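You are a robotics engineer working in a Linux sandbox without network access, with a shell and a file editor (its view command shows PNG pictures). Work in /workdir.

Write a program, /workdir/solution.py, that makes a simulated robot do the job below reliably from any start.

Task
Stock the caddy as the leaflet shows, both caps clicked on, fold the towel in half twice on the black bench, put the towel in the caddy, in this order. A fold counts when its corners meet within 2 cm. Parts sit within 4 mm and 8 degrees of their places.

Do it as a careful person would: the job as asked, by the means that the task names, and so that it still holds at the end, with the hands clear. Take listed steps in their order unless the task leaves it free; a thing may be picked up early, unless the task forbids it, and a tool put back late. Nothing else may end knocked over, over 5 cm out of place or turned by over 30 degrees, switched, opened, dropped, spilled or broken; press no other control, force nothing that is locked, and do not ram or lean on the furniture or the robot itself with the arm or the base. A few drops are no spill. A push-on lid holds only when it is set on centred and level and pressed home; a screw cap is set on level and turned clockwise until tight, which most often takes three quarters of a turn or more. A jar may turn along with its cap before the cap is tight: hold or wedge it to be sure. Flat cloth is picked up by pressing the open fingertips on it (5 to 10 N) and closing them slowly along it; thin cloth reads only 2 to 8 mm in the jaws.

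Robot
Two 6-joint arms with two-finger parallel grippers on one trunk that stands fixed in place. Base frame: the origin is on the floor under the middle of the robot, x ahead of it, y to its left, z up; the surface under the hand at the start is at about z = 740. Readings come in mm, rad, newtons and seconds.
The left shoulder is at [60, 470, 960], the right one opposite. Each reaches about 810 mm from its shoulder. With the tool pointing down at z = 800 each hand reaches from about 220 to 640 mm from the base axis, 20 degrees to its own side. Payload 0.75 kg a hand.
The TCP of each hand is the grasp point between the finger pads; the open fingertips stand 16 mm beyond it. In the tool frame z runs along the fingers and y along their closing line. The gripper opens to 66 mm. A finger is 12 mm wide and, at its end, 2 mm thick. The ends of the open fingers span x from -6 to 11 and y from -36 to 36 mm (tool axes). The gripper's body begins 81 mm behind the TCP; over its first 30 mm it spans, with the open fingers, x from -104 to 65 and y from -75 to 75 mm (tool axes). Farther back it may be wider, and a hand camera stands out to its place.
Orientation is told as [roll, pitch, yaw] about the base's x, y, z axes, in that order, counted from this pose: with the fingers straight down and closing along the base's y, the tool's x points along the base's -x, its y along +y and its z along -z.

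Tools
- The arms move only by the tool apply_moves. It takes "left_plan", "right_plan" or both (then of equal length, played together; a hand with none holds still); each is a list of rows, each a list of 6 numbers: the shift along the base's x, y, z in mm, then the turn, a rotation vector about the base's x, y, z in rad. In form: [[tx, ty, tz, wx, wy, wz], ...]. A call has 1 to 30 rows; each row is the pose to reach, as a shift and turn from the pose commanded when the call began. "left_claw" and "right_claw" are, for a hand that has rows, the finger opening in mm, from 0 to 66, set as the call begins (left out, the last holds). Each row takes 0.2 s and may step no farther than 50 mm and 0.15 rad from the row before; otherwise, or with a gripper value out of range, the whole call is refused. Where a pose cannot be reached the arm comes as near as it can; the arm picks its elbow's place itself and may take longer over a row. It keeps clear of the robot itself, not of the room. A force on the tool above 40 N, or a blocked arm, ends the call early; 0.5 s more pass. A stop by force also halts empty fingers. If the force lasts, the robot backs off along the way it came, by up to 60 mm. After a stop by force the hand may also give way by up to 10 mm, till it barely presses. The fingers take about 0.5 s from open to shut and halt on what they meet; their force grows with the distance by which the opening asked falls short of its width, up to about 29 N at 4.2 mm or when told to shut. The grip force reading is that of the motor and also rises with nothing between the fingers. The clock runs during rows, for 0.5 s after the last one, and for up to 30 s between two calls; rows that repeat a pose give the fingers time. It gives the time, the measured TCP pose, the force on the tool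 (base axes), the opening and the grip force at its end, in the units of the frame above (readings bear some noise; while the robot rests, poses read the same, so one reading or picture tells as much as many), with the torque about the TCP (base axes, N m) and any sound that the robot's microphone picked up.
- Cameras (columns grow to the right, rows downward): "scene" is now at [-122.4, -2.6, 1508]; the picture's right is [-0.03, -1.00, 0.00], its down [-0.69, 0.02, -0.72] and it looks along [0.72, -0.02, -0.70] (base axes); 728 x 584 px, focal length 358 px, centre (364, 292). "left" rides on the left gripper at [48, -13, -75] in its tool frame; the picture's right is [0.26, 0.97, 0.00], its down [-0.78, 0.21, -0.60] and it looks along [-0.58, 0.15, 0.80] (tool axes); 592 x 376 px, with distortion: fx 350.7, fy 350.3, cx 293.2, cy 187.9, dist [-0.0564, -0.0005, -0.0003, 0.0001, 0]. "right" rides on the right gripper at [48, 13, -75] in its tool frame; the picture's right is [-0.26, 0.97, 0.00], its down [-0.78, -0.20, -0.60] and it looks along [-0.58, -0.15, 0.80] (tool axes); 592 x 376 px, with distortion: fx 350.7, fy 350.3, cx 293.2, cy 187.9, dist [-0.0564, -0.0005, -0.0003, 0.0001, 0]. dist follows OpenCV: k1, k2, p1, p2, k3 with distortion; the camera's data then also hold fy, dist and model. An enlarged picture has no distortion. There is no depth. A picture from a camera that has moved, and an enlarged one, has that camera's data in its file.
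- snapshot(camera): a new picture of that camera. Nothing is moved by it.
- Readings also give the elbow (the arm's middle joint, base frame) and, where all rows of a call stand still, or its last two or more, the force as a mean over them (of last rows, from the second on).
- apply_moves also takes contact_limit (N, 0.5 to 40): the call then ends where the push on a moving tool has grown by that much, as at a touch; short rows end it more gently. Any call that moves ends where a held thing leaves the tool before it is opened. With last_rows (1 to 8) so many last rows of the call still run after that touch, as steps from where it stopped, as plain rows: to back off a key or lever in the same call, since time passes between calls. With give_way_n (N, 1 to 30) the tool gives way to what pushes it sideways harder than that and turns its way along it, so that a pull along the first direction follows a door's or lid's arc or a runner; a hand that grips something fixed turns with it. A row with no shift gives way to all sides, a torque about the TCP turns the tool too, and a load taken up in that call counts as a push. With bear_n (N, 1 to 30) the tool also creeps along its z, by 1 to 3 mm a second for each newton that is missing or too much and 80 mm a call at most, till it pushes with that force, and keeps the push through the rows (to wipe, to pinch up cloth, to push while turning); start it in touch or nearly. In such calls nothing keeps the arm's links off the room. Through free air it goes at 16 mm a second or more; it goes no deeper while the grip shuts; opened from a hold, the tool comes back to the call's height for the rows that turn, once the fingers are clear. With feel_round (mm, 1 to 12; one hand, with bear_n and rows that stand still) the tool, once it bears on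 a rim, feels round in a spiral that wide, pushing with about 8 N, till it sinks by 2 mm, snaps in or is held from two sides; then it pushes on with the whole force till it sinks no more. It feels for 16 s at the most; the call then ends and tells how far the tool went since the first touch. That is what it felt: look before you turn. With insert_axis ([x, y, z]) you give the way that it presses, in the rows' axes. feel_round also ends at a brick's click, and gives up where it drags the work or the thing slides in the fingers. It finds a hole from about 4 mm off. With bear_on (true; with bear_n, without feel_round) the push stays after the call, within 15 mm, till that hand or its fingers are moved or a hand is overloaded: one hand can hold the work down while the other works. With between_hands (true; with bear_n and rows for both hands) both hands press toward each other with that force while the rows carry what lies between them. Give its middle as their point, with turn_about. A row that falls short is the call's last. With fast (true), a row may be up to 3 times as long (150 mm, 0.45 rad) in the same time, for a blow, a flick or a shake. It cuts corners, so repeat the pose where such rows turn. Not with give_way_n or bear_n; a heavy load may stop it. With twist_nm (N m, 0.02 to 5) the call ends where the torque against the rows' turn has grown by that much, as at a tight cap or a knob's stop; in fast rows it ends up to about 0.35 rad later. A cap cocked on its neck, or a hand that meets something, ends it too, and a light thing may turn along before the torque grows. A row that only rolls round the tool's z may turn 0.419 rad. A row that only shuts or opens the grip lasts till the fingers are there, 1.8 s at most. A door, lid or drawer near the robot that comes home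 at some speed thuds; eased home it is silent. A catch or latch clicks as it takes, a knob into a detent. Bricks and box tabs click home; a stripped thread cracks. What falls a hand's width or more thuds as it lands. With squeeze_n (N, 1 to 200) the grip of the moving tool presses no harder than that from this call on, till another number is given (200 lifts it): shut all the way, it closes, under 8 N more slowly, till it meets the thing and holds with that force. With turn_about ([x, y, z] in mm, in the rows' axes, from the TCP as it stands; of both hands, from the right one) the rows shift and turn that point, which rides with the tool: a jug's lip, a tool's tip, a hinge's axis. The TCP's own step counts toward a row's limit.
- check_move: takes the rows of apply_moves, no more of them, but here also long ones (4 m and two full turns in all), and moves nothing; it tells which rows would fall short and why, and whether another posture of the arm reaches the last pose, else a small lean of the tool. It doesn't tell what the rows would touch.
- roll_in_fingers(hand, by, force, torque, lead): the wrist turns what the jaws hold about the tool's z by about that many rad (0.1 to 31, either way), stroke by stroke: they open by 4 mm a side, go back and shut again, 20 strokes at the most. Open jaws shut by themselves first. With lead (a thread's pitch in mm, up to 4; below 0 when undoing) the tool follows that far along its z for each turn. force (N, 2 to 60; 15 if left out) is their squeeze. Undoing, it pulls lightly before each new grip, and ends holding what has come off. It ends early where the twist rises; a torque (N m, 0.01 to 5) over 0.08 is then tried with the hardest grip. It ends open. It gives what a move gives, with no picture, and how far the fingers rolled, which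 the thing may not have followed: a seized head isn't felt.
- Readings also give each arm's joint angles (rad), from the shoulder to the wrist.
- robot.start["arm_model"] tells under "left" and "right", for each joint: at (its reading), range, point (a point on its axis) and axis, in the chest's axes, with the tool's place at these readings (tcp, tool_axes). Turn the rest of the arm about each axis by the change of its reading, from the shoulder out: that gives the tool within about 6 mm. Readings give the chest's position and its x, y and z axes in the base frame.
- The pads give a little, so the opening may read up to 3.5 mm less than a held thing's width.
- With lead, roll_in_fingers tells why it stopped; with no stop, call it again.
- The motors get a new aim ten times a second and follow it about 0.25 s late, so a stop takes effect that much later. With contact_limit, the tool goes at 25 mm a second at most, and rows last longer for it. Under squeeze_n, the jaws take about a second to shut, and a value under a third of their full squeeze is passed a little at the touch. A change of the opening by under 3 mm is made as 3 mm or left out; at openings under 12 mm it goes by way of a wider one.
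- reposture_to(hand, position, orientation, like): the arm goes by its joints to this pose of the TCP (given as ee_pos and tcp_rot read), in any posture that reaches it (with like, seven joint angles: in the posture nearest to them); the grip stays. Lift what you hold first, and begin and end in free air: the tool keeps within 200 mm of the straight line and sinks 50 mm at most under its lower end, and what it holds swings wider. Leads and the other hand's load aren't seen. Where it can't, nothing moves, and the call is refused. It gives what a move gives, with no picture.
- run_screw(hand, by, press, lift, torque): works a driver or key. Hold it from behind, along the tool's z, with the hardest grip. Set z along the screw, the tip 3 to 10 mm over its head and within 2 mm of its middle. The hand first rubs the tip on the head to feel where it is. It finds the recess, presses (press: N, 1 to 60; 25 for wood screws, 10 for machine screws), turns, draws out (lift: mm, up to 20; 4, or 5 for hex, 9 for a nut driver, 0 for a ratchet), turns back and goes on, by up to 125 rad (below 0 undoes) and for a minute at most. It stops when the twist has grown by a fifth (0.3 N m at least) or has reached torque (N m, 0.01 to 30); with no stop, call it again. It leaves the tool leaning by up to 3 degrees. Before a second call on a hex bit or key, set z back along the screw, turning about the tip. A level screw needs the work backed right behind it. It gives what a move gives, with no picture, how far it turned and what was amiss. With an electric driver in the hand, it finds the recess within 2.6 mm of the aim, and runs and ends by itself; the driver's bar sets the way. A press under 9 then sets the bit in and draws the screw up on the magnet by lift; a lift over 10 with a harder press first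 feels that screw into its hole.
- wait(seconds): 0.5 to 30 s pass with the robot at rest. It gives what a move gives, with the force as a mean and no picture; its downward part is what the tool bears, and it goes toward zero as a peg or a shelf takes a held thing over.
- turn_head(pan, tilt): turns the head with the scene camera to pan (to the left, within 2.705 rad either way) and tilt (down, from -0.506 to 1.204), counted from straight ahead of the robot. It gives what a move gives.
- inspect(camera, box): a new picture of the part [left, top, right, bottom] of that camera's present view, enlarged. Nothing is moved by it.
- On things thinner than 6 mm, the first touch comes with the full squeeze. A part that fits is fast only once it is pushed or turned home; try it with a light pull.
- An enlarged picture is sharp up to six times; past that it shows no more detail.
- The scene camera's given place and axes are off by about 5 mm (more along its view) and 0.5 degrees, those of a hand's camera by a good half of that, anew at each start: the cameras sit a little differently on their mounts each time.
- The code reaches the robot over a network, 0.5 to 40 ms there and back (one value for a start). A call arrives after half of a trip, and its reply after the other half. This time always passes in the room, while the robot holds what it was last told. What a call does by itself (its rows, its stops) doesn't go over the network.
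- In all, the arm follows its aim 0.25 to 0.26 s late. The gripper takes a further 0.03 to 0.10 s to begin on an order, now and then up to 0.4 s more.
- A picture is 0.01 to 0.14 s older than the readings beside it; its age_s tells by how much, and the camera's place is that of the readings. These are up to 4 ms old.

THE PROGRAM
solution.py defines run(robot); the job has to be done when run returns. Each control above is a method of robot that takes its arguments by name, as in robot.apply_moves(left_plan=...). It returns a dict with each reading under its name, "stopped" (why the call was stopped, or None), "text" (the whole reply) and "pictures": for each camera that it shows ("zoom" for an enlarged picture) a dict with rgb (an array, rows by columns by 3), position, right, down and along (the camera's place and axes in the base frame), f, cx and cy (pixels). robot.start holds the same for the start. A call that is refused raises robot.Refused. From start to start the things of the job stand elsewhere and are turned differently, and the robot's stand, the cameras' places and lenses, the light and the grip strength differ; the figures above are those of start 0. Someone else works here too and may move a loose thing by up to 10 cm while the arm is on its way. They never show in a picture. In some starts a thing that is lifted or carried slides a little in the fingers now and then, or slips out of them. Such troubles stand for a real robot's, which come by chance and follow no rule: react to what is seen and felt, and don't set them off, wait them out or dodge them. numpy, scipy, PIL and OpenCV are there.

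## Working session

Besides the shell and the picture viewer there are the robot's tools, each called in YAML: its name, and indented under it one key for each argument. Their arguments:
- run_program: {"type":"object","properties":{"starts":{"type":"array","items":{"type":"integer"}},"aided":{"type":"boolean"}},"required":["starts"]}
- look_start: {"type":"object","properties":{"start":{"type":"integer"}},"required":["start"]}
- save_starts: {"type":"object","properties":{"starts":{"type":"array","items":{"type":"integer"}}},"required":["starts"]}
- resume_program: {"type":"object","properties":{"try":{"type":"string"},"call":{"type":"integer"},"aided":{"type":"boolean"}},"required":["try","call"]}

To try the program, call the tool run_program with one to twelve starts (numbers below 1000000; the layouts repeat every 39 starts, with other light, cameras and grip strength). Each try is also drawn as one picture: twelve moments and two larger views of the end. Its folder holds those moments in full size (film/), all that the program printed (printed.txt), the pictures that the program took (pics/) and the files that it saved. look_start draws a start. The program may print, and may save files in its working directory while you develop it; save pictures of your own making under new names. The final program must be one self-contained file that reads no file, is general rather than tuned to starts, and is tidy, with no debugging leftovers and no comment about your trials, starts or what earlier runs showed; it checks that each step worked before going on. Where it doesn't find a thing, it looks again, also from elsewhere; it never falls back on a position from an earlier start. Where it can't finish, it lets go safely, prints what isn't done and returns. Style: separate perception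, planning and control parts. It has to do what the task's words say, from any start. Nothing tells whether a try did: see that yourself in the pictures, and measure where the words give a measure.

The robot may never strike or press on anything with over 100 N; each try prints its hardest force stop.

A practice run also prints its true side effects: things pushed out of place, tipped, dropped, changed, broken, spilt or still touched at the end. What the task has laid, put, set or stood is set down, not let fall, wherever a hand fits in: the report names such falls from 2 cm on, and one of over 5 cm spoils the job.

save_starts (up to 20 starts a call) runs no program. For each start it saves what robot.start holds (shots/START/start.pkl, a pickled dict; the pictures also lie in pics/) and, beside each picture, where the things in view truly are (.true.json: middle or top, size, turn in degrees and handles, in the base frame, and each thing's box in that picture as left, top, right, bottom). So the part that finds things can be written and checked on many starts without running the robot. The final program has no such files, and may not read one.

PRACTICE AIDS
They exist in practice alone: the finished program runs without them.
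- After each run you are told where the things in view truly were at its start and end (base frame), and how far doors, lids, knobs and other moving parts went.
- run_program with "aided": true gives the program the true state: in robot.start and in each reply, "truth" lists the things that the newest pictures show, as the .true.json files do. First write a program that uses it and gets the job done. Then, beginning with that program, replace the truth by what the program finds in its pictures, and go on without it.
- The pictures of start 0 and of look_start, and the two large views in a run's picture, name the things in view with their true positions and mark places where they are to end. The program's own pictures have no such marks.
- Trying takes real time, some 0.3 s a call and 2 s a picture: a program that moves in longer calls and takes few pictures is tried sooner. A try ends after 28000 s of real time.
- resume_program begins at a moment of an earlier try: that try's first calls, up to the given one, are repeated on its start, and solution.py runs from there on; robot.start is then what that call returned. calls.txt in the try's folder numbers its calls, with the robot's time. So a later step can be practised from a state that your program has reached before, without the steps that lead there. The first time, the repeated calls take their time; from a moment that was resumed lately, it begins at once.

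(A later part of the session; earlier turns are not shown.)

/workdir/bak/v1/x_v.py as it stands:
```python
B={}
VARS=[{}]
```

run_program:
  starts: [23,1,9,15,27,37,62,40,48,54,66,76]
  aided: true

```text
start 23: the program ran to its end; ended at 234 s after 150 calls; force stops 0; side effects: none; picture: runs/072_start23/film.png
truly, at the start (base frame, mm): round brush middle [291.0, 258.0, 768.0], turned -108.0 degrees; red tape roll middle [744.0, 230.0, 749.0], turned -55.0 degrees; blue tape roll middle [450.0, 245.0, 749.0], turned 56.0 degrees; waste bag roll middle [440.0, 438.0, 770.0], turned -33.0 degrees; peg cap middle [629.0, 247.0, 748.0], turned -99.0 degrees; peg cap middle [562.0, 209.0, 748.0], turned -4.0 degrees; towel middle [432.0, -39.0, 743.0], its own corners [[295.0, 180.0, 743.0], [267.0, -221.0, 743.0], [563.0, -251.0, 743.0], [590.0, 150.0, 743.0]], 100% lying open; black bench top [564.0, -30.0, 740.0], turned 0.0 degrees; caddy top [410.0, -375.0, 744.0], turned -90.0 degrees; caddy middle [448.0, -375.0, 790.0], turned -90.0 degrees
truly, at the end (base frame, mm): round brush middle [348.0, 517.0, 768.0], turned -104.0 degrees; red tape roll middle [744.0, 230.0, 749.0], turned -55.0 degrees; blue tape roll middle [579.0, 516.0, 749.0], turned 59.0 degrees; waste bag roll middle [440.0, 438.0, 770.0], turned -33.0 degrees; peg cap middle [629.0, 247.0, 748.0], turned -99.0 degrees; peg cap middle [465.0, 511.0, 748.0], turned -6.0 degrees; towel middle [395.0, -393.0, 759.0], its own corners [[326.0, -312.0, 765.0], [318.0, -314.0, 747.0], [314.0, -299.0, 750.0], [322.0, -299.0, 759.0]], 25% lying open; black bench top [564.0, -30.0, 740.0], turned 0.0 degrees; caddy top [410.0, -375.0, 744.0], turned -90.0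 degrees; caddy middle [447.0, -375.0, 790.0], turned -90.0 degrees

start 1: the program ran to its end; ended at 207 s after 133 calls; force stops 0; side effects: none; picture: runs/072_start1/film.png
truly, at the start (base frame, mm): round brush middle [244.0, 275.0, 768.0], turned 168.0 degrees; red tape roll middle [540.0, 407.0, 749.0], turned -113.0 degrees; blue tape roll middle [335.0, 242.0, 749.0], turned -109.0 degrees; waste bag roll middle [310.0, 405.0, 770.0], turned 28.0 degrees; peg cap middle [614.0, 235.0, 748.0], turned -56.0 degrees; peg cap middle [620.0, 350.0, 748.0], turned 21.0 degrees; towel middle [419.0, -24.0, 743.0], its own corners [[274.0, 190.0, 743.0], [261.0, -212.0, 743.0], [557.0, -231.0, 743.0], [571.0, 170.0, 743.0]], 100% lying open; black bench top [514.0, -30.0, 740.0], turned 0.0 degrees; caddy top [360.0, -375.0, 744.0], turned -90.0 degrees; caddy middle [398.0, -375.0, 790.0], turned -90.0 degrees
truly, at the end (base frame, mm): round brush middle [244.0, 275.0, 768.0], turned 168.0 degrees; red tape roll middle [408.0, 516.0, 749.0], turned -113.0 degrees; blue tape roll middle [463.0, 515.0, 749.0], turned -109.0 degrees; waste bag roll middle [342.0, 513.0, 770.0], turned 28.0 degrees; peg cap middle [614.0, 235.0, 748.0], turned -56.0 degrees; peg cap middle [620.0, 350.0, 748.0], turned 21.0 degrees; towel middle [350.0, -402.0, 760.0], its own corners [[271.0, -325.0, 767.0], [267.0, -334.0, 747.0], [262.0, -319.0, 750.0], [265.0, -319.0, 760.0]], 24% lying open; black bench top [514.0, -30.0, 740.0], turned 0.0 degrees; caddy top [360.0, -375.0, 744.0], turned -90.0 degrees; caddy middle [397.0, -375.0, 790.0], turned -90.0 degrees; leaflet middle [713.0, -358.0, 873.0], turned -93.0 degrees

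start 9: the program ran to its end; ended at 197 s after 135 calls; force stops 0; side effects: none; picture: runs/072_start9/film.png
truly, at the start (base frame, mm): round brush middle [609.0, 299.0, 768.0], turned 67.0 degrees; red tape roll middle [354.0, 438.0, 749.0], turned -143.0 degrees; blue tape roll middle [387.0, 243.0, 749.0], turned 163.0 degrees; waste bag roll middle [280.0, 439.0, 770.0], turned -11.0 degrees; peg cap middle [248.0, 339.0, 748.0], turned 49.0 degrees; peg cap middle [434.0, 389.0, 748.0], turned -149.0 degrees; towel middle [452.0, -9.0, 743.0], its own corners [[294.0, 196.0, 743.0], [305.0, -206.0, 743.0], [602.0, -208.0, 743.0], [591.0, 194.0, 743.0]], 100% lying open; black bench top [514.0, -30.0, 740.0], turned 0.0 degrees; caddy top [360.0, -375.0, 744.0], turned -90.0 degrees; caddy middle [398.0, -375.0, 790.0], turned -90.0 degrees
truly, at the end (base frame, mm): round brush middle [609.0, 299.0, 768.0], turned 67.0 degrees; red tape roll middle [354.0, 438.0, 749.0], turned -143.0 degrees; blue tape roll middle [345.0, 516.0, 749.0], turned 163.0 degrees; waste bag roll middle [280.0, 439.0, 770.0], turned -11.0 degrees; peg cap middle [248.0, 339.0, 748.0], turned 49.0 degrees; peg cap middle [407.0, 514.0, 748.0], turned -149.0 degrees; towel middle [334.0, -391.0, 758.0], its own corners [[266.0, -311.0, 766.0], [262.0, -302.0, 747.0], [259.0, -294.0, 752.0], [261.0, -297.0, 760.0]], 26% lying open; black bench top [514.0, -30.0, 740.0], turned 0.0 degrees; caddy top [360.0, -375.0, 744.0], turned -90.0 degrees; caddy middle [398.0, -375.0, 790.0], turned -90.0 degrees

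start 15: the program ran to its end; ended at 221 s after 142 calls; force stops 0; side effects: none; picture: runs/072_start15/film.png
truly, at the start (base frame, mm): round brush middle [697.0, 350.0, 768.0], turned -23.0 degrees; red tape roll middle [594.0, 323.0, 749.0], turned 7.0 degrees; blue tape roll middle [426.0, 238.0, 749.0], turned -90.0 degrees; waste bag roll middle [565.0, 233.0, 770.0], turned -97.0 degrees; peg cap middle [333.0, 224.0, 748.0], turned 162.0 degrees; peg cap middle [680.0, 186.0, 748.0], turned -170.0 degrees; towel middle [467.0, -38.0, 743.0], its own corners [[307.0, 166.0, 743.0], [321.0, -236.0, 743.0], [618.0, -236.0, 743.0], [604.0, 166.0, 743.0]], 100% lying open; black bench top [614.0, -30.0, 740.0], turned 0.0 degrees; caddy top [460.0, -375.0, 744.0], turned -90.0 degrees; caddy middle [498.0, -375.0, 790.0], turned -90.0 degrees
truly, at the end (base frame, mm): round brush middle [697.0, 350.0, 768.0], turned -23.0 degrees; red tape roll middle [594.0, 323.0, 749.0], turned 7.0 degrees; blue tape roll middle [519.0, 511.0, 749.0], turned -86.0 degrees; waste bag roll middle [348.0, 513.0, 770.0], turned -98.0 degrees; peg cap middle [458.0, 512.0, 748.0], turned 163.0 degrees; peg cap middle [680.0, 186.0, 748.0], turned -170.0 degrees; towel middle [439.0, -397.0, 759.0], its own corners [[355.0, -324.0, 765.0], [359.0, -320.0, 747.0], [357.0, -315.0, 752.0], [350.0, -314.0, 760.0]], 26% lying open; black bench top [614.0, -30.0, 740.0], turned 0.0 degrees; caddy top [460.0, -375.0, 744.0], turned -90.0 degrees; caddy middle [498.0, -375.0, 790.0], turned -90.0 degrees

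start 27: the program ran to its end; ended at 194 s after 131 calls; force stops 0; side effects: none; picture: runs/072_start27/film.png
truly, at the start (base frame, mm): round brush middle [417.0, 453.0, 768.0], turned -120.0 degrees; red tape roll middle [681.0, 152.0, 749.0], turned -125.0 degrees; blue tape roll middle [342.0, 334.0, 749.0], turned 35.0 degrees; waste bag roll middle [481.0, 223.0, 770.0], turned -109.0 degrees; peg cap middle [618.0, 357.0, 748.0], turned 127.0 degrees; peg cap middle [593.0, 235.0, 748.0], turned -39.0 degrees; towel middle [470.0, -26.0, 743.0], its own corners [[329.0, 191.0, 743.0], [309.0, -211.0, 743.0], [605.0, -236.0, 743.0], [625.0, 166.0, 743.0]], 100% lying open; black bench top [614.0, -30.0, 740.0], turned 0.0 degrees; caddy top [460.0, -375.0, 744.0], turned -90.0 degrees
truly, at the end (base frame, mm): round brush middle [417.0, 442.0, 768.0], turned -119.0 degrees; red tape roll middle [681.0, 152.0, 749.0], turned -125.0 degrees; blue tape roll middle [404.0, 515.0, 749.0], turned 34.0 degrees; waste bag roll middle [346.0, 515.0, 770.0], turned -110.0 degrees; peg cap middle [618.0, 357.0, 748.0], turned 127.0 degrees; peg cap middle [593.0, 235.0, 748.0], turned -39.0 degrees; towel middle [443.0, -381.0, 757.0], its own corners [[370.0, -296.0, 766.0], [368.0, -301.0, 747.0], [365.0, -289.0, 752.0], [365.0, -287.0, 759.0]], 26% lying open; black bench top [614.0, -30.0, 740.0], turned 0.0 degrees; caddy top [460.0, -375.0, 744.0], turned -90.0 degrees; caddy middle [498.0, -375.0, 790.0], turned -90.0 degrees

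start 37: the program ran to its end; ended at 213 s after 139 calls; force stops 0; side effects: none; picture: runs/072_start37/film.png
truly, at the start (base frame, mm): round brush middle [358.0, 423.0, 768.0], turned 113.0 degrees; red tape roll middle [572.0, 416.0, 749.0], turned 31.0 degrees; blue tape roll middle [478.0, 237.0, 749.0], turned -101.0 degrees; waste bag roll middle [501.0, 487.0, 770.0], turned -97.0 degrees; peg cap middle [356.0, 302.0, 748.0], turned 112.0 degrees; peg cap middle [563.0, 286.0, 748.0], turned -41.0 degrees; towel middle [516.0, -44.0, 743.0], its own corners [[365.0, 166.0, 743.0], [363.0, -236.0, 743.0], [660.0, -247.0, 743.0], [662.0, 154.0, 743.0]], 100% lying open; black bench top [614.0, -30.0, 740.0], turned 0.0 degrees; caddy top [460.0, -375.0, 744.0], turned -90.0 degrees; caddy middle [498.0, -375.0, 790.0], turned -90.0 degrees
truly, at the end (base frame, mm): round brush middle [346.0, 511.0, 768.0], turned 113.0 degrees; red tape roll middle [572.0, 416.0, 749.0], turned 31.0 degrees; blue tape roll middle [406.0, 514.0, 749.0], turned -101.0 degrees; waste bag roll middle [466.0, 477.0, 756.0], turned -58.0 degrees; peg cap middle [461.0, 515.0, 748.0], turned 112.0 degrees; peg cap middle [528.0, 515.0, 748.0], turned -35.0 degrees; towel middle [453.0, -383.0, 757.0], its own corners [[376.0, -305.0, 765.0], [379.0, -302.0, 747.0], [376.0, -289.0, 751.0], [372.0, -292.0, 759.0]], 28% lying open; black bench top [614.0, -30.0, 740.0], turned 0.0 degrees; caddy top [460.0, -375.0, 744.0], turned -90.0 degrees; caddy middle [497.0, -375.0, 790.0], turned -90.0 degrees

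start 62: the program ran to its end; ended at 244 s after 154 calls; force stops 0; side effects: none; picture: runs/072_start62/film.png
truly, at the start (base frame, mm): round brush middle [291.0, 258.0, 768.0], turned -108.0 degrees; red tape roll middle [744.0, 230.0, 749.0], turned -55.0 degrees; blue tape roll middle [450.0, 245.0, 749.0], turned 56.0 degrees; waste bag roll middle [440.0, 438.0, 770.0], turned -33.0 degrees; peg cap middle [629.0, 247.0, 748.0], turned -99.0 degrees; peg cap middle [562.0, 209.0, 748.0], turned -4.0 degrees; towel middle [432.0, -39.0, 743.0], its own corners [[295.0, 180.0, 743.0], [267.0, -221.0, 743.0], [563.0, -251.0, 743.0], [590.0, 150.0, 743.0]], 100% lying open; black bench top [564.0, -30.0, 740.0], turned 0.0 degrees; caddy top [410.0, -375.0, 744.0], turned -90.0 degrees; caddy middle [448.0, -375.0, 790.0], turned -90.0 degrees; leaflet middle [750.0, -371.0, 873.0], turned -83.0 degrees
truly, at the end (base frame, mm): round brush middle [350.0, 518.0, 768.0], turned -104.0 degrees; red tape roll middle [744.0, 230.0, 749.0], turned -55.0 degrees; blue tape roll middle [437.0, 182.0, 749.0], turned 26.0 degrees; waste bag roll middle [440.0, 438.0, 770.0], turned -33.0 degrees; peg cap middle [629.0, 247.0, 748.0], turned -99.0 degrees; peg cap middle [459.0, 512.0, 748.0], turned -1.0 degrees; towel middle [401.0, -389.0, 759.0], its own corners [[322.0, -313.0, 765.0], [324.0, -303.0, 747.0], [323.0, -294.0, 752.0], [316.0, -319.0, 759.0]], 26% lying open; black bench top [564.0, -30.0, 740.0], turned 0.0 degrees; caddy top [410.0, -375.0, 744.0], turned -90.0 degrees; caddy middle [448.0, -375.0, 790.0], turned -90.0 degrees

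start 40: the program ran to its end; ended at 213 s after 146 calls; force stops 0; side effects: none; picture: runs/072_start40/film.png
truly, at the start (base frame, mm): round brush middle [244.0, 275.0, 768.0], turned 168.0 degrees; red tape roll middle [540.0, 407.0, 749.0], turned -113.0 degrees; blue tape roll middle [335.0, 242.0, 749.0], turned -109.0 degrees; waste bag roll middle [310.0, 405.0, 770.0], turned 28.0 degrees; peg cap middle [614.0, 235.0, 748.0], turned -56.0 degrees; peg cap middle [620.0, 350.0, 748.0], turned 21.0 degrees; towel middle [419.0, -24.0, 743.0], its own corners [[274.0, 190.0, 743.0], [261.0, -212.0, 743.0], [557.0, -231.0, 743.0], [571.0, 170.0, 743.0]], 100% lying open; black bench top [514.0, -30.0, 740.0], turned 0.0 degrees; caddy top [360.0, -375.0, 744.0], turned -90.0 degrees; caddy middle [398.0, -375.0, 790.0], turned -90.0 degrees
truly, at the end (base frame, mm): round brush middle [244.0, 275.0, 768.0], turned 168.0 degrees; red tape roll middle [521.0, 515.0, 749.0], turned -119.0 degrees; blue tape roll middle [464.0, 510.0, 749.0], turned -108.0 degrees; waste bag roll middle [342.0, 516.0, 770.0], turned 28.0 degrees; peg cap middle [614.0, 235.0, 748.0], turned -56.0 degrees; peg cap middle [620.0, 350.0, 748.0], turned 21.0 degrees; towel middle [357.0, -393.0, 759.0], its own corners [[283.0, -317.0, 766.0], [286.0, -305.0, 747.0], [282.0, -300.0, 752.0], [279.0, -303.0, 759.0]], 25% lying open; black bench top [514.0, -30.0, 740.0], turned 0.0 degrees; caddy top [360.0, -375.0, 744.0], turned -90.0 degrees; caddy middle [398.0, -375.0, 790.0], turned -90.0 degrees; leaflet middle [713.0, -358.0, 873.0], turned -93.0 degrees

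start 48: the program ran to its end; ended at 256 s after 177 calls; force stops 0; side effects: none; picture: runs/072_start48/film.png
truly, at the start (base frame, mm): round brush middle [609.0, 299.0, 768.0], turned 67.0 degrees; red tape roll middle [354.0, 438.0, 749.0], turned -143.0 degrees; blue tape roll middle [387.0, 243.0, 749.0], turned 163.0 degrees; waste bag roll middle [280.0, 439.0, 770.0], turned -11.0 degrees; peg cap middle [248.0, 339.0, 748.0], turned 49.0 degrees; peg cap middle [434.0, 389.0, 748.0], turned -149.0 degrees; towel middle [452.0, -9.0, 743.0], its own corners [[294.0, 196.0, 743.0], [305.0, -206.0, 743.0], [602.0, -208.0, 743.0], [591.0, 194.0, 743.0]], 100% lying open; black bench top [514.0, -30.0, 740.0], turned 0.0 degrees; caddy top [360.0, -375.0, 744.0], turned -90.0 degrees; caddy middle [398.0, -375.0, 790.0], turned -90.0 degrees; leaflet middle [714.0, -281.0, 873.0], turned -88.0 degrees
truly, at the end (base frame, mm): round brush middle [609.0, 299.0, 768.0], turned 67.0 degrees; red tape roll middle [354.0, 438.0, 749.0], turned -143.0 degrees; blue tape roll middle [344.0, 515.0, 749.0], turned 163.0 degrees; waste bag roll middle [280.0, 439.0, 770.0], turned -11.0 degrees; peg cap middle [248.0, 339.0, 748.0], turned 49.0 degrees; peg cap middle [405.0, 516.0, 748.0], turned -149.0 degrees; towel middle [337.0, -385.0, 757.0], its own corners [[270.0, -295.0, 766.0], [267.0, -298.0, 747.0], [267.0, -290.0, 752.0], [265.0, -285.0, 760.0]], 26% lying open; black bench top [514.0, -30.0, 740.0], turned 0.0 degrees; caddy top [360.0, -375.0, 744.0], turned -90.0 degrees; caddy middle [397.0, -375.0, 790.0], turned -90.0 degrees
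Setback: the fingers did not catch the towel cleanly

start 54: the program ran to its end; ended at 220 s after 143 calls; force stops 0; side effects: none; picture: runs/072_start54/film.png
truly, at the start (base frame, mm): round brush middle [697.0, 350.0, 768.0], turned -23.0 degrees; red tape roll middle [594.0, 323.0, 749.0], turned 7.0 degrees; blue tape roll middle [426.0, 238.0, 749.0], turned -90.0 degrees; waste bag roll middle [565.0, 233.0, 770.0], turned -97.0 degrees; peg cap middle [333.0, 224.0, 748.0], turned 162.0 degrees; peg cap middle [680.0, 186.0, 748.0], turned -170.0 degrees; towel middle [467.0, -38.0, 743.0], its own corners [[307.0, 166.0, 743.0], [321.0, -236.0, 743.0], [618.0, -236.0, 743.0], [604.0, 166.0, 743.0]], 100% lying open; black bench top [614.0, -30.0, 740.0], turned 0.0 degrees; caddy top [460.0, -375.0, 744.0], turned -90.0 degrees
truly, at the end (base frame, mm): round brush middle [697.0, 350.0, 768.0], turned -23.0 degrees; red tape roll middle [594.0, 323.0, 749.0], turned 7.0 degrees; blue tape roll middle [523.0, 513.0, 749.0], turned -92.0 degrees; waste bag roll middle [347.0, 510.0, 770.0], turned -98.0 degrees; peg cap middle [461.0, 516.0, 748.0], turned 162.0 degrees; peg cap middle [680.0, 186.0, 748.0], turned -170.0 degrees; towel middle [441.0, -399.0, 760.0], its own corners [[364.0, -319.0, 766.0], [364.0, -316.0, 747.0], [362.0, -318.0, 753.0], [359.0, -313.0, 760.0]], 24% lying open; black bench top [614.0, -30.0, 740.0], turned 0.0 degrees; caddy top [460.0, -375.0, 744.0], turned -90.0 degrees; caddy middle [498.0, -375.0, 790.0], turned -90.0 degrees

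start 66: the program ran to its end; ended at 193 s after 131 calls; force stops 0; side effects: none; picture: runs/072_start66/film.png
truly, at the start (base frame, mm): round brush middle [417.0, 453.0, 768.0], turned -120.0 degrees; red tape roll middle [681.0, 152.0, 749.0], turned -125.0 degrees; blue tape roll middle [342.0, 334.0, 749.0], turned 35.0 degrees; waste bag roll middle [481.0, 223.0, 770.0], turned -109.0 degrees; peg cap middle [618.0, 357.0, 748.0], turned 127.0 degrees; peg cap middle [593.0, 235.0, 748.0], turned -39.0 degrees; towel middle [470.0, -26.0, 743.0], its own corners [[329.0, 191.0, 743.0], [309.0, -211.0, 743.0], [605.0, -236.0, 743.0], [625.0, 166.0, 743.0]], 100% lying open; black bench top [614.0, -30.0, 740.0], turned 0.0 degrees; caddy top [460.0, -375.0, 744.0], turned -90.0 degrees
truly, at the end (base frame, mm): round brush middle [416.0, 441.0, 768.0], turned -118.0 degrees; red tape roll middle [681.0, 152.0, 749.0], turned -125.0 degrees; blue tape roll middle [405.0, 516.0, 749.0], turned 34.0 degrees; waste bag roll middle [346.0, 515.0, 770.0], turned -110.0 degrees; peg cap middle [618.0, 357.0, 748.0], turned 127.0 degrees; peg cap middle [593.0, 235.0, 748.0], turned -39.0 degrees; towel middle [435.0, -393.0, 759.0], its own corners [[367.0, -309.0, 768.0], [359.0, -311.0, 747.0], [358.0, -297.0, 751.0], [362.0, -298.0, 760.0]], 25% lying open; black bench top [614.0, -30.0, 740.0], turned 0.0 degrees; caddy top [460.0, -375.0, 744.0], turned -90.0 degrees; caddy middle [497.0, -375.0, 790.0], turned -90.0 degrees

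start 76: the program ran to its end; ended at 214 s after 140 calls; force stops 0; side effects: none; picture: runs/072_start76/film.png
truly, at the start (base frame, mm): round brush middle [358.0, 423.0, 768.0], turned 113.0 degrees; red tape roll middle [572.0, 416.0, 749.0], turned 31.0 degrees; blue tape roll middle [478.0, 237.0, 749.0], turned -101.0 degrees; waste bag roll middle [501.0, 487.0, 770.0], turned -97.0 degrees; peg cap middle [356.0, 302.0, 748.0], turned 112.0 degrees; peg cap middle [563.0, 286.0, 748.0], turned -41.0 degrees; towel middle [516.0, -44.0, 743.0], its own corners [[365.0, 166.0, 743.0], [363.0, -236.0, 743.0], [660.0, -247.0, 743.0], [662.0, 154.0, 743.0]], 100% lying open; black bench top [614.0, -30.0, 740.0], turned 0.0 degrees; caddy top [460.0, -375.0, 744.0], turned -90.0 degrees
truly, at the end (base frame, mm): round brush middle [345.0, 514.0, 768.0], turned 113.0 degrees; red tape roll middle [572.0, 416.0, 749.0], turned 31.0 degrees; blue tape roll middle [408.0, 512.0, 749.0], turned -101.0 degrees; waste bag roll middle [469.0, 473.0, 756.0], turned -55.0 degrees; peg cap middle [464.0, 515.0, 748.0], turned 117.0 degrees; peg cap middle [526.0, 515.0, 748.0], turned -26.0 degrees; towel middle [451.0, -388.0, 758.0], its own corners [[377.0, -315.0, 765.0], [375.0, -301.0, 747.0], [368.0, -296.0, 752.0], [373.0, -300.0, 761.0]], 26% lying open; black bench top [614.0, -30.0, 740.0], turned 0.0 degrees; caddy top [460.0, -375.0, 744.0], turned -90.0 degrees; caddy middle [498.0, -375.0, 790.0], turned -90.0 degrees
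```

```bash
cd /workdir; python3 dev/sx.py 072
```

```text
[-45, 100        9 W   5 -11 -10 |   3   1   1 |  -3   0   0 |  -1   0   0 |  -6  -1  -2 |  12   3   7 ||   4   3   5 x  -2   2   3 sp 18 op 10.6 at -93, 82, 8 
[-45, 100       15 W   0  -9 -13 |   3  -1   0 |  -2  -1   2 |  -4   1  -1 |  -1   3   1 |   9   3   5 ||   4   4   7 x   2   6   7 sp 11 op 9.2 at -111, 50, 7 
[-45, 100       76 W   7 -11  -8 |   0   0   0 |   0   3   2 |  -2  -2  -1 |  -5   1  -1 |  15   4   8 ||   7   6   7 x   1   4   4 sp 21 op 10.5 at -98, 73, 10 
[-45, 75        40 W   1 -11 -13 |   3   0   0 |   0   0   0 |   0   1   1 |  -6   3   3 |  14   2   7 ||  11   6  11 x   3   4   7 sp 17 op 9.2 at -74, 61, 7 
[-45, 75        48 W  -1  -9 -15 |   0   1   1 |  -1  -1  -1 |  -1   0   0 |  -6   2   2 |   6   0   1 ||  -2   1   2 x   3   3   6 sp 13 op 8.6 at -104, 70, 8 FAIL
[-45, 75        54 W   1  -9 -12 |   0  -1  -1 |  -3  -1  -1 |  -4   0  -1 |   4  11  10 |   5   2   2 ||   2  11   9 x   4   9  11 sp 8 op 9.8 at -92, 65, 8 
[-58, 100       27 W   0 -11 -13 |   0   0   0 |  -2   0   0 |  -4   0  -1 | -10  -5  -3 |  12   4   4 ||  -5  -1  -1 x   2   3   5 sp 14 op 13.0 at -97, 82, 8 
[-58, 100       37 W   1 -13 -11 |   5   1   0 |  -1   0   1 |  -4   0  -1 | -11  -2  -3 |  13   2   4 ||   2   0   1 x   1   4   4 sp 16 op 8.8 at -72, 69, 5 
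[-58, 100       62 W   3 -11  -2 |   0  -1   0 |   3  -1   7 |  -1   0   0 |  -6   0   1 |  12   4  11 ||   7   2  18 x  -5   7  -2 sp 26 op 10.7 at -78, 62, 7 
[-58, 128        1 W   3 -12 -12 |   2  -1   0 |  -6   1  -1 |  -7   1  -2 |  -5  -4  -2 |   5   0   2 || -12  -3  -3 x   0   5   5 sp 16 op 10.2 at -85, 44, 7 
[-58, 128       23 W   4  -9 -12 |   5  -1   0 |  -7   0  -1 |  -3   0  -2 | -11  -5  -4 |  10   1   4 ||  -6  -6  -3 x   0   2   4 sp 18 op 8.8 at -93, 70, 8 
[-58, 128       66 W   3 -12 -13 |   2   0   1 |  -4   1   0 |  -3  -1  -2 | -10  -3  -4 |  11   2   6 ||  -5  -2   0 x  -5  -1   1 sp 15 op 8.8 at -84, 60, 6 
[-45, 100 3 mean [ 0.3  4.   4.7  5.   4.3  6.3 16.9] sd [1.7 1.6 1.7 1.4 1.2 0.9 4.2]
[-45, 75 3 mean [ 3.3  5.3  8.   3.7  6.   7.3 12.7] sd [0.5 2.6 2.2 5.4 4.1 3.9 3.8]
[-58, 100 3 mean [-0.7  4.7  2.3  1.3  0.3  6.  18.8] sd [3.1 1.7 3.1 4.9 1.2 8.5 5.1]
[-58, 128 3 mean [-1.7  2.   3.3 -7.7 -3.7 -2.  16.2] sd [2.4 2.4 1.7 3.1 1.7 1.4 1.1]
```

```bash
cd /workdir && ls && ls runs | tail -5 && wc -l src/*.py && cat src/x_v.py && cat src/x_m.py && cat mk3.sh fin.sh
```

```text
__pycache__
bak
dev
fin.sh
final_v1.py
mk.sh
mk2.sh
mk3.sh
pics
runs
shots
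solution.py
src
start0
tmp
072_start54
072_start62
072_start66
072_start76
072_start9
    73 src/a_geom.py
    60 src/b_view.py
   194 src/c_fit.py
    44 src/d_hand.py
    90 src/dev.py
   311 src/e_things.py
    72 src/f_eyes.py
    83 src/k_kin.py
   191 src/m_plan.py
    93 src/old_e_things.py
   168 src/old_p_ctl.py
   277 src/old_r_cloth_P.py
   189 src/p_ctl.py
   589 src/q_parts.py
   287 src/r_cloth.py
    73 src/s_job.py
     7 src/x_a.py
    31 src/x_b.py
    73 src/x_c.py
    74 src/x_d.py
    21 src/x_dir.py
    48 src/x_e.py
    29 src/x_f1.py
    44 src/x_fold1.py
    15 src/x_g.py
     6 src/x_j.py
    25 src/x_k.py
    57 src/x_lib.py
    18 src/x_m.py
    78 src/x_mid.py
    21 src/x_p.py
    35 src/x_pinch.py
    49 src/x_pk.py
    16 src/x_s.py
    31 src/x_scoop.py
    34 src/x_t.py
     7 src/x_u.py
     3 src/x_v.py
     5 src/x_w.py
  3521 total
def way(t,hi,mid=10): return {'v':(t,hi),'first':(-170,hi,-28),'steps':[[(-80,hi,t)],[(mid,hi,t)],[(58,55,max(t,-45)),(70,30,-30)]]}
B={'steps':None}
VARS=[way(-45,75,30),way(-45,100),way(-58,100),way(-58,128)]
def dev_stow(self, stack):
    arm, tray = self.stocker.arm, self.stocker.caddy_by_arm()
    outward, drawn = -stack.left, -tray.axes[:, 1]
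    edge = stack.edge((stack.corner(1, -1) + stack.corner(-1, -1)) / 2 + STACK_ASIDE * stack.ahead, outward)
    self.take_edge(arm, arm.offset(edge), outward, 4, STACK_PINCH)
    position, axes = arm.pose()
    def over(far, height, tilt):
        return (at_height(tray([STACK_ASIDE, 0, 0]) + far * drawn, BENCH + height), turn(np.radians(tilt) * np.cross(UP, drawn)) @ tool_axes(heading(tray.axes[:, 0])))
    def look(tag):
        c = arm.pose()[0] * [1, 1, 0] + [0, 80, BENCH]; self.eyes.around(c, 135, 100)
        H = dev_corners()
        if H is not None: dev_log('STEP', tag, self.rig.calls, ((H - H[1]) @ turn(np.pi * UP))[[0, 2, 3], :2].round().ravel().astype(int).tolist(), self.stocker.caddy.inverse()(H[1]).round(), H[0][2] - H[1][2], arm.opening)
    look('A')
    self.guide({arm: [(at_height(position + fingertip(axes) + 40 * outward, BENCH + 45), axes), over(*P['first'])]}, 110); look('first')
    for step in P['steps']:
        self.guide({arm: [over(*s) for s in step]}, 80); look(str(step[-1]).replace(' ', ''))
    self.release(40); look('free')
Folder.stow = dev_stow
#!/bin/bash
cd /workdir; ./mk2.sh a_geom b_view c_fit d_hand e_things f_eyes dev k_kin m_plan p_ctl q_parts "$@"; python3 -m pyflakes solution.py 2>/dev/null | head
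#!/bin/bash
# clean build: no dev module, no dev lines
cd /workdir; python3 - <<'P'
import re
out=[]
for n in "a_geom b_view c_fit d_hand e_things f_eyes k_kin m_plan p_ctl q_parts r_cloth s_job".split():
    t=''.join(l for l in open(f'src/{n}.py') if not l.rstrip().endswith('# dev'))
    out.append(t.strip('\n'))
t='\n\n\n'.join(out)+'\n'
t=re.sub(r'\n{4,}','\n\n\n',t)
assert 'dev_' not in t and 'P[' not in t, [l for l in t.split('\n') if 'dev_' in l or 'P[' in l]
open('solution.py','w').write(t)
P
python3 -m py_compile solution.py; python3 -m pyflakes solution.py 2>/dev/null | head; wc -l solution.py; date
```

```bash
cd /workdir && cat src/r_cloth.py
```

```text
TOWEL_SIZES = [(410, 305), (410, 148), (210, 160)]
FIRST_CREASE = vec(370, 150, BENCH + 7)
RIDGE_INSET, END_INSET, STACK_ASIDE = 16.0, 67.0, -13.0

# How the hanging towel is laid down: the fingertips' way to go and their height, and the fingers' tilt.
LAYING = [(230, 147), (197, 135), (165, 122), (133, 108)]
LAYING += [(155 * share, 145 * share ** 1.25) for share in np.linspace(0.72, 0, 9)]
LAYING_TILTS = np.interp([way for way, _ in LAYING], [0, 77, 155], [0.7, 0.85, 0.75])


class Pinch:
    """A way to take up cloth: the opening, the push, the fingers' tilt toward the cloth, how far in from
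    the edge the inner finger stands, how far the hand goes inward as it shuts, and the least and most
    that it then holds."""

    def __init__(self, opening, force, tilt, reach, sweep, least, most):
        self.opening, self.force, self.tilt = opening, force, tilt
        self.reach, self.sweep, self.least, self.most = reach, sweep, least, most


RIDGE_PINCH = Pinch(54, 3.5, 0.0, 0, 0, 1.5, 7.5)
END_PINCH = Pinch(60, 12, 0.105, 46, 0, 5.5, 30)
STACK_PINCH = Pinch(66, 12, 0.26, 48, 28, 7.5, 30)
P = {}  # dev


class Folder:
    """Folds the towel and lays it in the tray."""

    def __init__(self, rig, eyes, hands, stocker):
        self.rig, self.eyes, self.hands, self.stocker = rig, eyes, hands, stocker
        self.known = self.turned = self.stowed = False
        self.folds = self.misses = self.smoothings = 0
        self.holding = []

    # ---- looking

    def see(self):
        """The towel, as the scene camera sees it from close; its area tells how often it is folded."""
        self.hands.park(*self.rig.arms.values())
        rough = Towel(self.stocker.bench_view())
        folds = int(np.clip(np.round(np.log2(TOWEL_LENGTH * TOWEL_WIDTH / rough.area)), 0, 2))
        view = self.eyes.scene(rough.outline.min(0) - [45, 45, 30], rough.outline.max(0) + [45, 45, 30])
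        towel = Towel(view, 2 ** folds)
        dev_towel(towel)  # dev
        return towel, folds

    def edge_by_hand(self, arm, edge, outward, layers):
        """A point of the towel's edge that the arm expects here, as its camera finds it."""
        found = Towel(self.eyes.hand(arm), layers).edge(edge, outward, span=24)
        dev_log("edge", arm.side, found, "d", (found - edge) @ outward)  # dev
        return found

    def corrections(self, edges, layers):
        """Hover over edges, each a point, its outward direction and the hand's yaw; tells how far off they are."""
        self.hover({arm: (point + 2 * UP, arm.chain.reaching(point + 40 * UP, yaw))
                    for arm, (point, _, yaw) in edges.items()}, 40)
        return {arm: (self.edge_by_hand(arm, point, outward, layers) - point) * [1, 1, 0]
                for arm, (point, outward, _) in edges.items()}

    # ---- handling cloth; a spot is a place for the fingertips and the tool's axes there

    def guide(self, paths, speed):
        """Lead the fingertips through spots."""
        self.rig.travel({arm: [(tips - fingertip(axes), axes) for tips, axes in path]
                         for arm, path in paths.items()}, speed)

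    def hover(self, spots, opening):
        """Bring the open fingertips to rest just over spots on the towel."""
        targets = {arm: (tips + 13 * UP - fingertip(axes), axes) for arm, (tips, axes) in spots.items()}
        paths = {}
        for arm, (position, axes) in targets.items():
            here, now = arm.pose()
            paths[arm] = [(here + max(0.0, position[2] + 25 - here[2]) * UP, now),
                          (position + np.clip(here[2] - position[2], 25, 60) * UP, axes), (position, axes)]
        self.rig.travel(paths, **{f"{arm.side}_claw": float(opening) for arm in spots})
        self.rig.settle(targets, 2.0, 2)

    def pinch(self, spots, way, inward=np.zeros(3)):
        """Press the fingertips on spots and shut them slowly; tells how far off the spots they came down."""
        rig, arms = self.rig, list(spots)
        pressing = {"bear_n": way.force + 3 * min(self.misses, 2), "insert_axis": DOWN}
        rig.settle({arm: (tips + 10 * UP - fingertip(axes), axes) for arm, (tips, axes) in spots.items()}, 1.5, 3)
        self.guide({arm: [spot] for arm, spot in spots.items()}, 60)
        rig.stay(arms, 5, **pressing)
        strays = {arm: arm.pose()[0] + fingertip(axes) - tips for arm, (tips, axes) in spots.items()}
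        dev_log("pressed", *strays.values())  # dev
        sweep = np.linspace(0, way.sweep, 9)[1:]
        rig.send({arm: [(arm.aim[0] + far * inward, arm.aim[1]) for far in sweep] for arm in arms},
                 squeeze_n=6, **pressing, **{f"{arm.side}_claw": 0.0 for arm in arms})
        self.holding = list(arms)
        rig.claw(arms, 0, 2, squeeze_n=200, **pressing)
        self.holding.sort(key=lambda arm: -arm.opening)
        grips = {arm: arm.pose()[0] + fingertip(axes) for arm, (_, axes) in spots.items()}
        self.guide({arm: [(grips[arm] + 25 * UP + 8 * inward, axes)] for arm, (_, axes) in spots.items()}, 60)
        dev_log("RES op", *[arm.opening for arm in arms])  # dev
        if not all(way.least < arm.opening < way.most for arm in arms):
            self.misses += min(arm.opening for arm in arms) < way.least
            self.guide({arm: [(grips[arm] + 3 * UP, axes)] for arm, (_, axes) in spots.items()}, 60)
            self.release(way.opening)
            raise Failure("the fingers did not catch the towel cleanly")
        self.misses = 0
        for arm in arms:
            rig.anchor(arm)
        return strays

    def take_edge(self, arm, edge, outward, layers, way):
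        """Pinch up all layers at a point of the edge, one finger on the bench; tells how far off it came down."""
        yaw = heading(outward) + np.pi / 2
        yaw += np.pi * (np.cos(yaw - arm.chain.outward(edge)) < 0)
        tilt = turn(way.tilt * np.cross(UP, outward))

        def spot(edge):
            tips = at_height(edge - outward * (way.reach - way.opening / 2 * np.cos(way.tilt)),
                             BENCH + max(way.opening / 2 * np.sin(way.tilt), 4.5 * layers))
            return tips, arm.chain.leaning(tips, yaw, tilt)

        self.hover({arm: spot(edge)}, way.opening)
        return self.pinch({arm: spot(self.edge_by_hand(arm, edge, outward, layers))}, way, -outward)[arm]

    def release(self, opening, stroke=np.zeros(3)):
        """Open the fingers and stroke the pinched cloth flat with the inner one as they leave.

        Of two hands, the one that pinched up more goes first, past the towel's edge: the other keeps
        the towel from coming along if it has caught on a fingertip.
        """
        arms = list(self.holding)
        for arm in arms:
            self.rig.claw([arm], opening, 2)
            self.holding.remove(arm)
            position, axes = arm.pose()
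            aside = 50 * axes[:, 0] * [1, 1, 0] * (len(arms) > 1)
            off = stroke + 12 * unit(stroke) + 25 * UP
            self.rig.travel({arm: [(position + step, axes) for step in (stroke, off + aside)]}, 110)
            self.rig.travel({arm: [(arm.pose()[0] + 35 * UP, arm.pose()[1])]}, 110, **{f"{arm.side}_claw": 60.0})
        self.hands.park(*arms)

    def drop(self, arm):
        """Let go of the cloth, if the hand has it, from low down."""
        if arm in self.holding:
            self.holding.remove(arm)
            position = arm.pose()[0]
            self.rig.move(arm, at_height(position, min(position[2], BENCH + 60)), speed=80)
            self.rig.claw([arm], 44, 2)

    def rub(self, spots, shift, angle=0.0):
        """Press the open fingertips on spots of the towel, and slide or turn it under them."""
        pressing = {"bear_n": 6, "insert_axis": DOWN}
        self.hover(spots, 60)
        self.guide({arm: [spot] for arm, spot in spots.items()}, 60)
        self.rig.stay(list(spots), 5, **pressing)
        shares = np.linspace(0, 0.5, 17 if angle else 6)[1:]
        for _ in range(2):
            self.rig.send({arm: [(arm.aim[0] + share * shift, turn(share * angle * UP) @ arm.aim[1])
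                                 for share in shares] for arm in spots}, **pressing)
        self.rig.follow({arm: [(arm.pose()[0] + 40 * UP, arm.pose()[1])] for arm in spots})
        self.hands.park(*spots)

    # ---- the steps

    def smooth(self, towel):
        """Draw a pleat out of the open towel, by one half of it."""
        if TOWEL_LENGTH - towel.length > TOWEL_WIDTH - towel.width:
            way, size, whole, asides = towel.left, towel.length, TOWEL_LENGTH, {self.rig.left: 0}
        else:
            way, size, whole = towel.ahead * (1 if towel.middle[0] < 440 else -1), towel.width, TOWEL_WIDTH
            asides = {arm: 135 * SIDES[arm.side] for arm in self.rig.arms.values()}
        shift, spots = min(whole + 22 - size, 120) * way, {}
        for arm, aside in asides.items():
            tips = at_height(arm.offset(towel.middle + (size / 2 - 45) * way + aside * towel.left), towel.top)
            choices = [arm.chain.leaning(at, 0.0) for at in (tips, tips + shift)]
            spots[arm] = tips, max(choices, key=lambda axes: axes[2, 2])
        self.rub(spots, shift)

    def find_middle_line(self, towel):
        """The spots at both ends of the open towel's middle line, found by each hand's camera; and the ways inward."""
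        handy = 1 if towel.middle[0] < 413 else -1
        edges, inward, hems, spots = {}, {}, {}, {}
        for arm in self.rig.arms.values():
            side = SIDES[arm.side]
            edges[arm], ahead = towel.midway(towel.corner(-1, side), towel.corner(1, side))
            inward[arm] = side * np.cross(ahead, UP)
            hems[arm] = towel.edge(towel.corner(handy, side) + 30 * inward[arm], handy * ahead), handy * ahead
        shifts = self.corrections({arm: (arm.offset(hem), way, heading(inward[arm]))
                                   for arm, (hem, way) in hems.items()}, 1)
        dev_log("RES sh", *[round(s[0], 1) for s in shifts.values()])  # dev
        for arm, (hem, _) in hems.items():
            edges[arm] = towel.edge(edges[arm], -inward[arm]) + arm.offset(hem) - hem + shifts[arm]
            tips = at_height(edges[arm] + RIDGE_INSET * inward[arm], towel.top + 1)
            spots[arm] = tips, arm.chain.leaning(tips, heading(inward[arm]))
        self.hover(spots, RIDGE_PINCH.opening)
        for arm, (tips, axes) in spots.items():
            found = self.edge_by_hand(arm, edges[arm], -inward[arm], 1)
            spots[arm] = tips + (found - edges[arm]) * [1, 1, 0], axes
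        return spots, inward

    def fold_lengthwise(self, towel):
        """Lift the towel by its middle line with both hands, and lay it down doubled."""
        front = min(towel.corner(-1, 1)[0], towel.corner(-1, -1)[0], self.stocker.caddy([-TRAY_HALF[0], 0, 0])[0] - 8)
        crease = np.maximum(FIRST_CREASE, [front + 20, 0, 0])
        spots, inward = self.find_middle_line(towel)
        self.pinch(spots, RIDGE_PINCH)
        paths = {}
        for arm, (tips, _) in spots.items():
            side, high = SIDES[arm.side], at_height(tips, BENCH + 160)
            end = at_height(arm.offset(crease + [0, side * (TOWEL_LENGTH / 2 - RIDGE_INSET - 1), 0]), crease[2])
            paths[arm] = [(high, arm.chain.leaning(high, heading(inward[arm])))]
            for (way, height), tilt in zip(LAYING, LAYING_TILTS):
                tips = end + [way, 0, height]
                paths[arm].append((tips, arm.chain.leaning(tips, -side * np.pi / 2, turn([0, -tilt, 0]))))
        self.guide({arm: path[:2] for arm, path in paths.items()}, 120)
        self.guide({arm: path[2:] for arm, path in paths.items()}, 80)
        self.release(24, vec(-22, 0, 0))

    def fold_across(self, strip):
        """Carry the strip's left end over onto its right end."""
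        arm, way = self.rig.left, END_PINCH
        hems = [strip.edge(strip.corner(1, side) - 35 * side * strip.left, strip.ahead) for side in (1, -1)]
        left = unit(hems[0] - hems[1])
        ahead = np.cross(left, UP)
        moving, lying = (strip.edge(hem + 35 * side * left - END_INSET * ahead, side * left)
                         for hem, side in zip(hems, (1, -1)))
        goal = arm.offset(lying)
        goal = goal + self.corrections({arm: (goal, -left, heading(ahead))}, 2)[arm]
        stray = self.take_edge(arm, arm.offset(moving), left, 2, way)
        rest = Towel(self.eyes.around(lying, 130, 10), 2)
        drawn = rest.edge(lying, -left, 20) - lying
        hem = hems[1] + drawn
        goal = goal + 1.45 * drawn + rest.edge(hem, ahead) - hem + (stray @ ahead - 0.5) * ahead
        position, axes = arm.pose()
        start, end = position + fingertip(axes), at_height(goal + (way.reach + 8) * left, BENCH + 30)
        landing = arm.chain.reaching(at_height(end - 30 * left, BENCH + 60), heading(ahead))
        swing, shares = turn_of(landing @ axes.T), np.linspace(0.05, 1, 20)
        heights = np.interp(shares, [0, 0.15, 0.6, 1], [start[2], BENCH + 65, BENCH + 65, BENCH + 52])
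        path = [(at_height(start + share * (end - start), height), turn(share * swing) @ axes)
                for share, height in zip(shares, heights)]
        self.guide({arm: path}, 100)
        self.rig.settle({arm: (path[-1][0] - fingertip(landing), landing)}, 1.5, 2)
        self.guide({arm: [(end, landing)]}, 60)
        self.release(44, -30 * left)

    def swivel(self, stack):
        """Press on the folded towel and turn it round where it lies, its closed end toward the caddy."""
        arm = self.rig.left
        tips = at_height(arm.offset(stack.middle), stack.top)
        self.rub({arm: (tips, tool_axes(arm.chain.outward(tips) - np.pi / 2))}, np.zeros(3), np.pi)

    def stow(self, stack):
        """Take the folded towel by its closed end and draw it over the rim into the tray."""
        arm, tray = self.stocker.arm, self.stocker.caddy_by_arm()
        outward, drawn = -stack.left, -tray.axes[:, 1]
        edge = stack.edge((stack.corner(1, -1) + stack.corner(-1, -1)) / 2 + STACK_ASIDE * stack.ahead, outward)
        self.take_edge(arm, arm.offset(edge), outward, 4, STACK_PINCH)
        position, axes = arm.pose()
        cocked = turn(np.radians(-25) * np.cross(UP, drawn)) @ tool_axes(heading(tray.axes[:, 0]))
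        last = TRAY_HALF[1] - 30
        path = [(at_height(position + fingertip(axes) + 40 * outward, BENCH + 45), axes)]
        path += [(at_height(tray([STACK_ASIDE, 0, 0]) + far * drawn, BENCH + height), cocked)
                 for far, height in ((-170, 128), (10, 128), (last - 12, 42), (last, TRAY_FLOOR + 26))]
        self.guide({arm: path[:3]}, 110)
        self.guide({arm: path[3:]}, 80)
        self.release(40)

    def advance(self):
        """One step toward the folded towel in the tray, and a look at what came of it."""
        self.stocker.track_caddy()
        towel, folds = self.see()
        pleated = towel.length < TOWEL_LENGTH - 15 or towel.width < TOWEL_WIDTH - 10
        if folds == 0 and pleated and self.smoothings < 3:
            self.smoothings += 1
            self.smooth(towel)
        elif folds == 0:
            self.fold_lengthwise(towel)
        elif folds == 1:
            self.fold_across(towel)
        elif not self.turned:
            self.swivel(towel)
            self.turned = True
        else:
            self.stow(towel)
        towel, folds = self.see()
        if folds == 2 and self.turned and not self.stowed and towel.middle[1] > -200: dev_rep("W", self.rig, True)  # dev
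        self.stowed = folds == 2 and np.abs(self.stocker.caddy.inverse()(towel.middle)[:2]).max() < 50
        dev_log("RES is", round(towel.length), round(towel.width))  # dev
        if not self.stowed and not np.allclose([towel.length, towel.width], TOWEL_SIZES[folds], atol=35):
            raise Failure(f"the towel measures {towel.length:.0f} by {towel.width:.0f} mm")
        self.folds = folds
```

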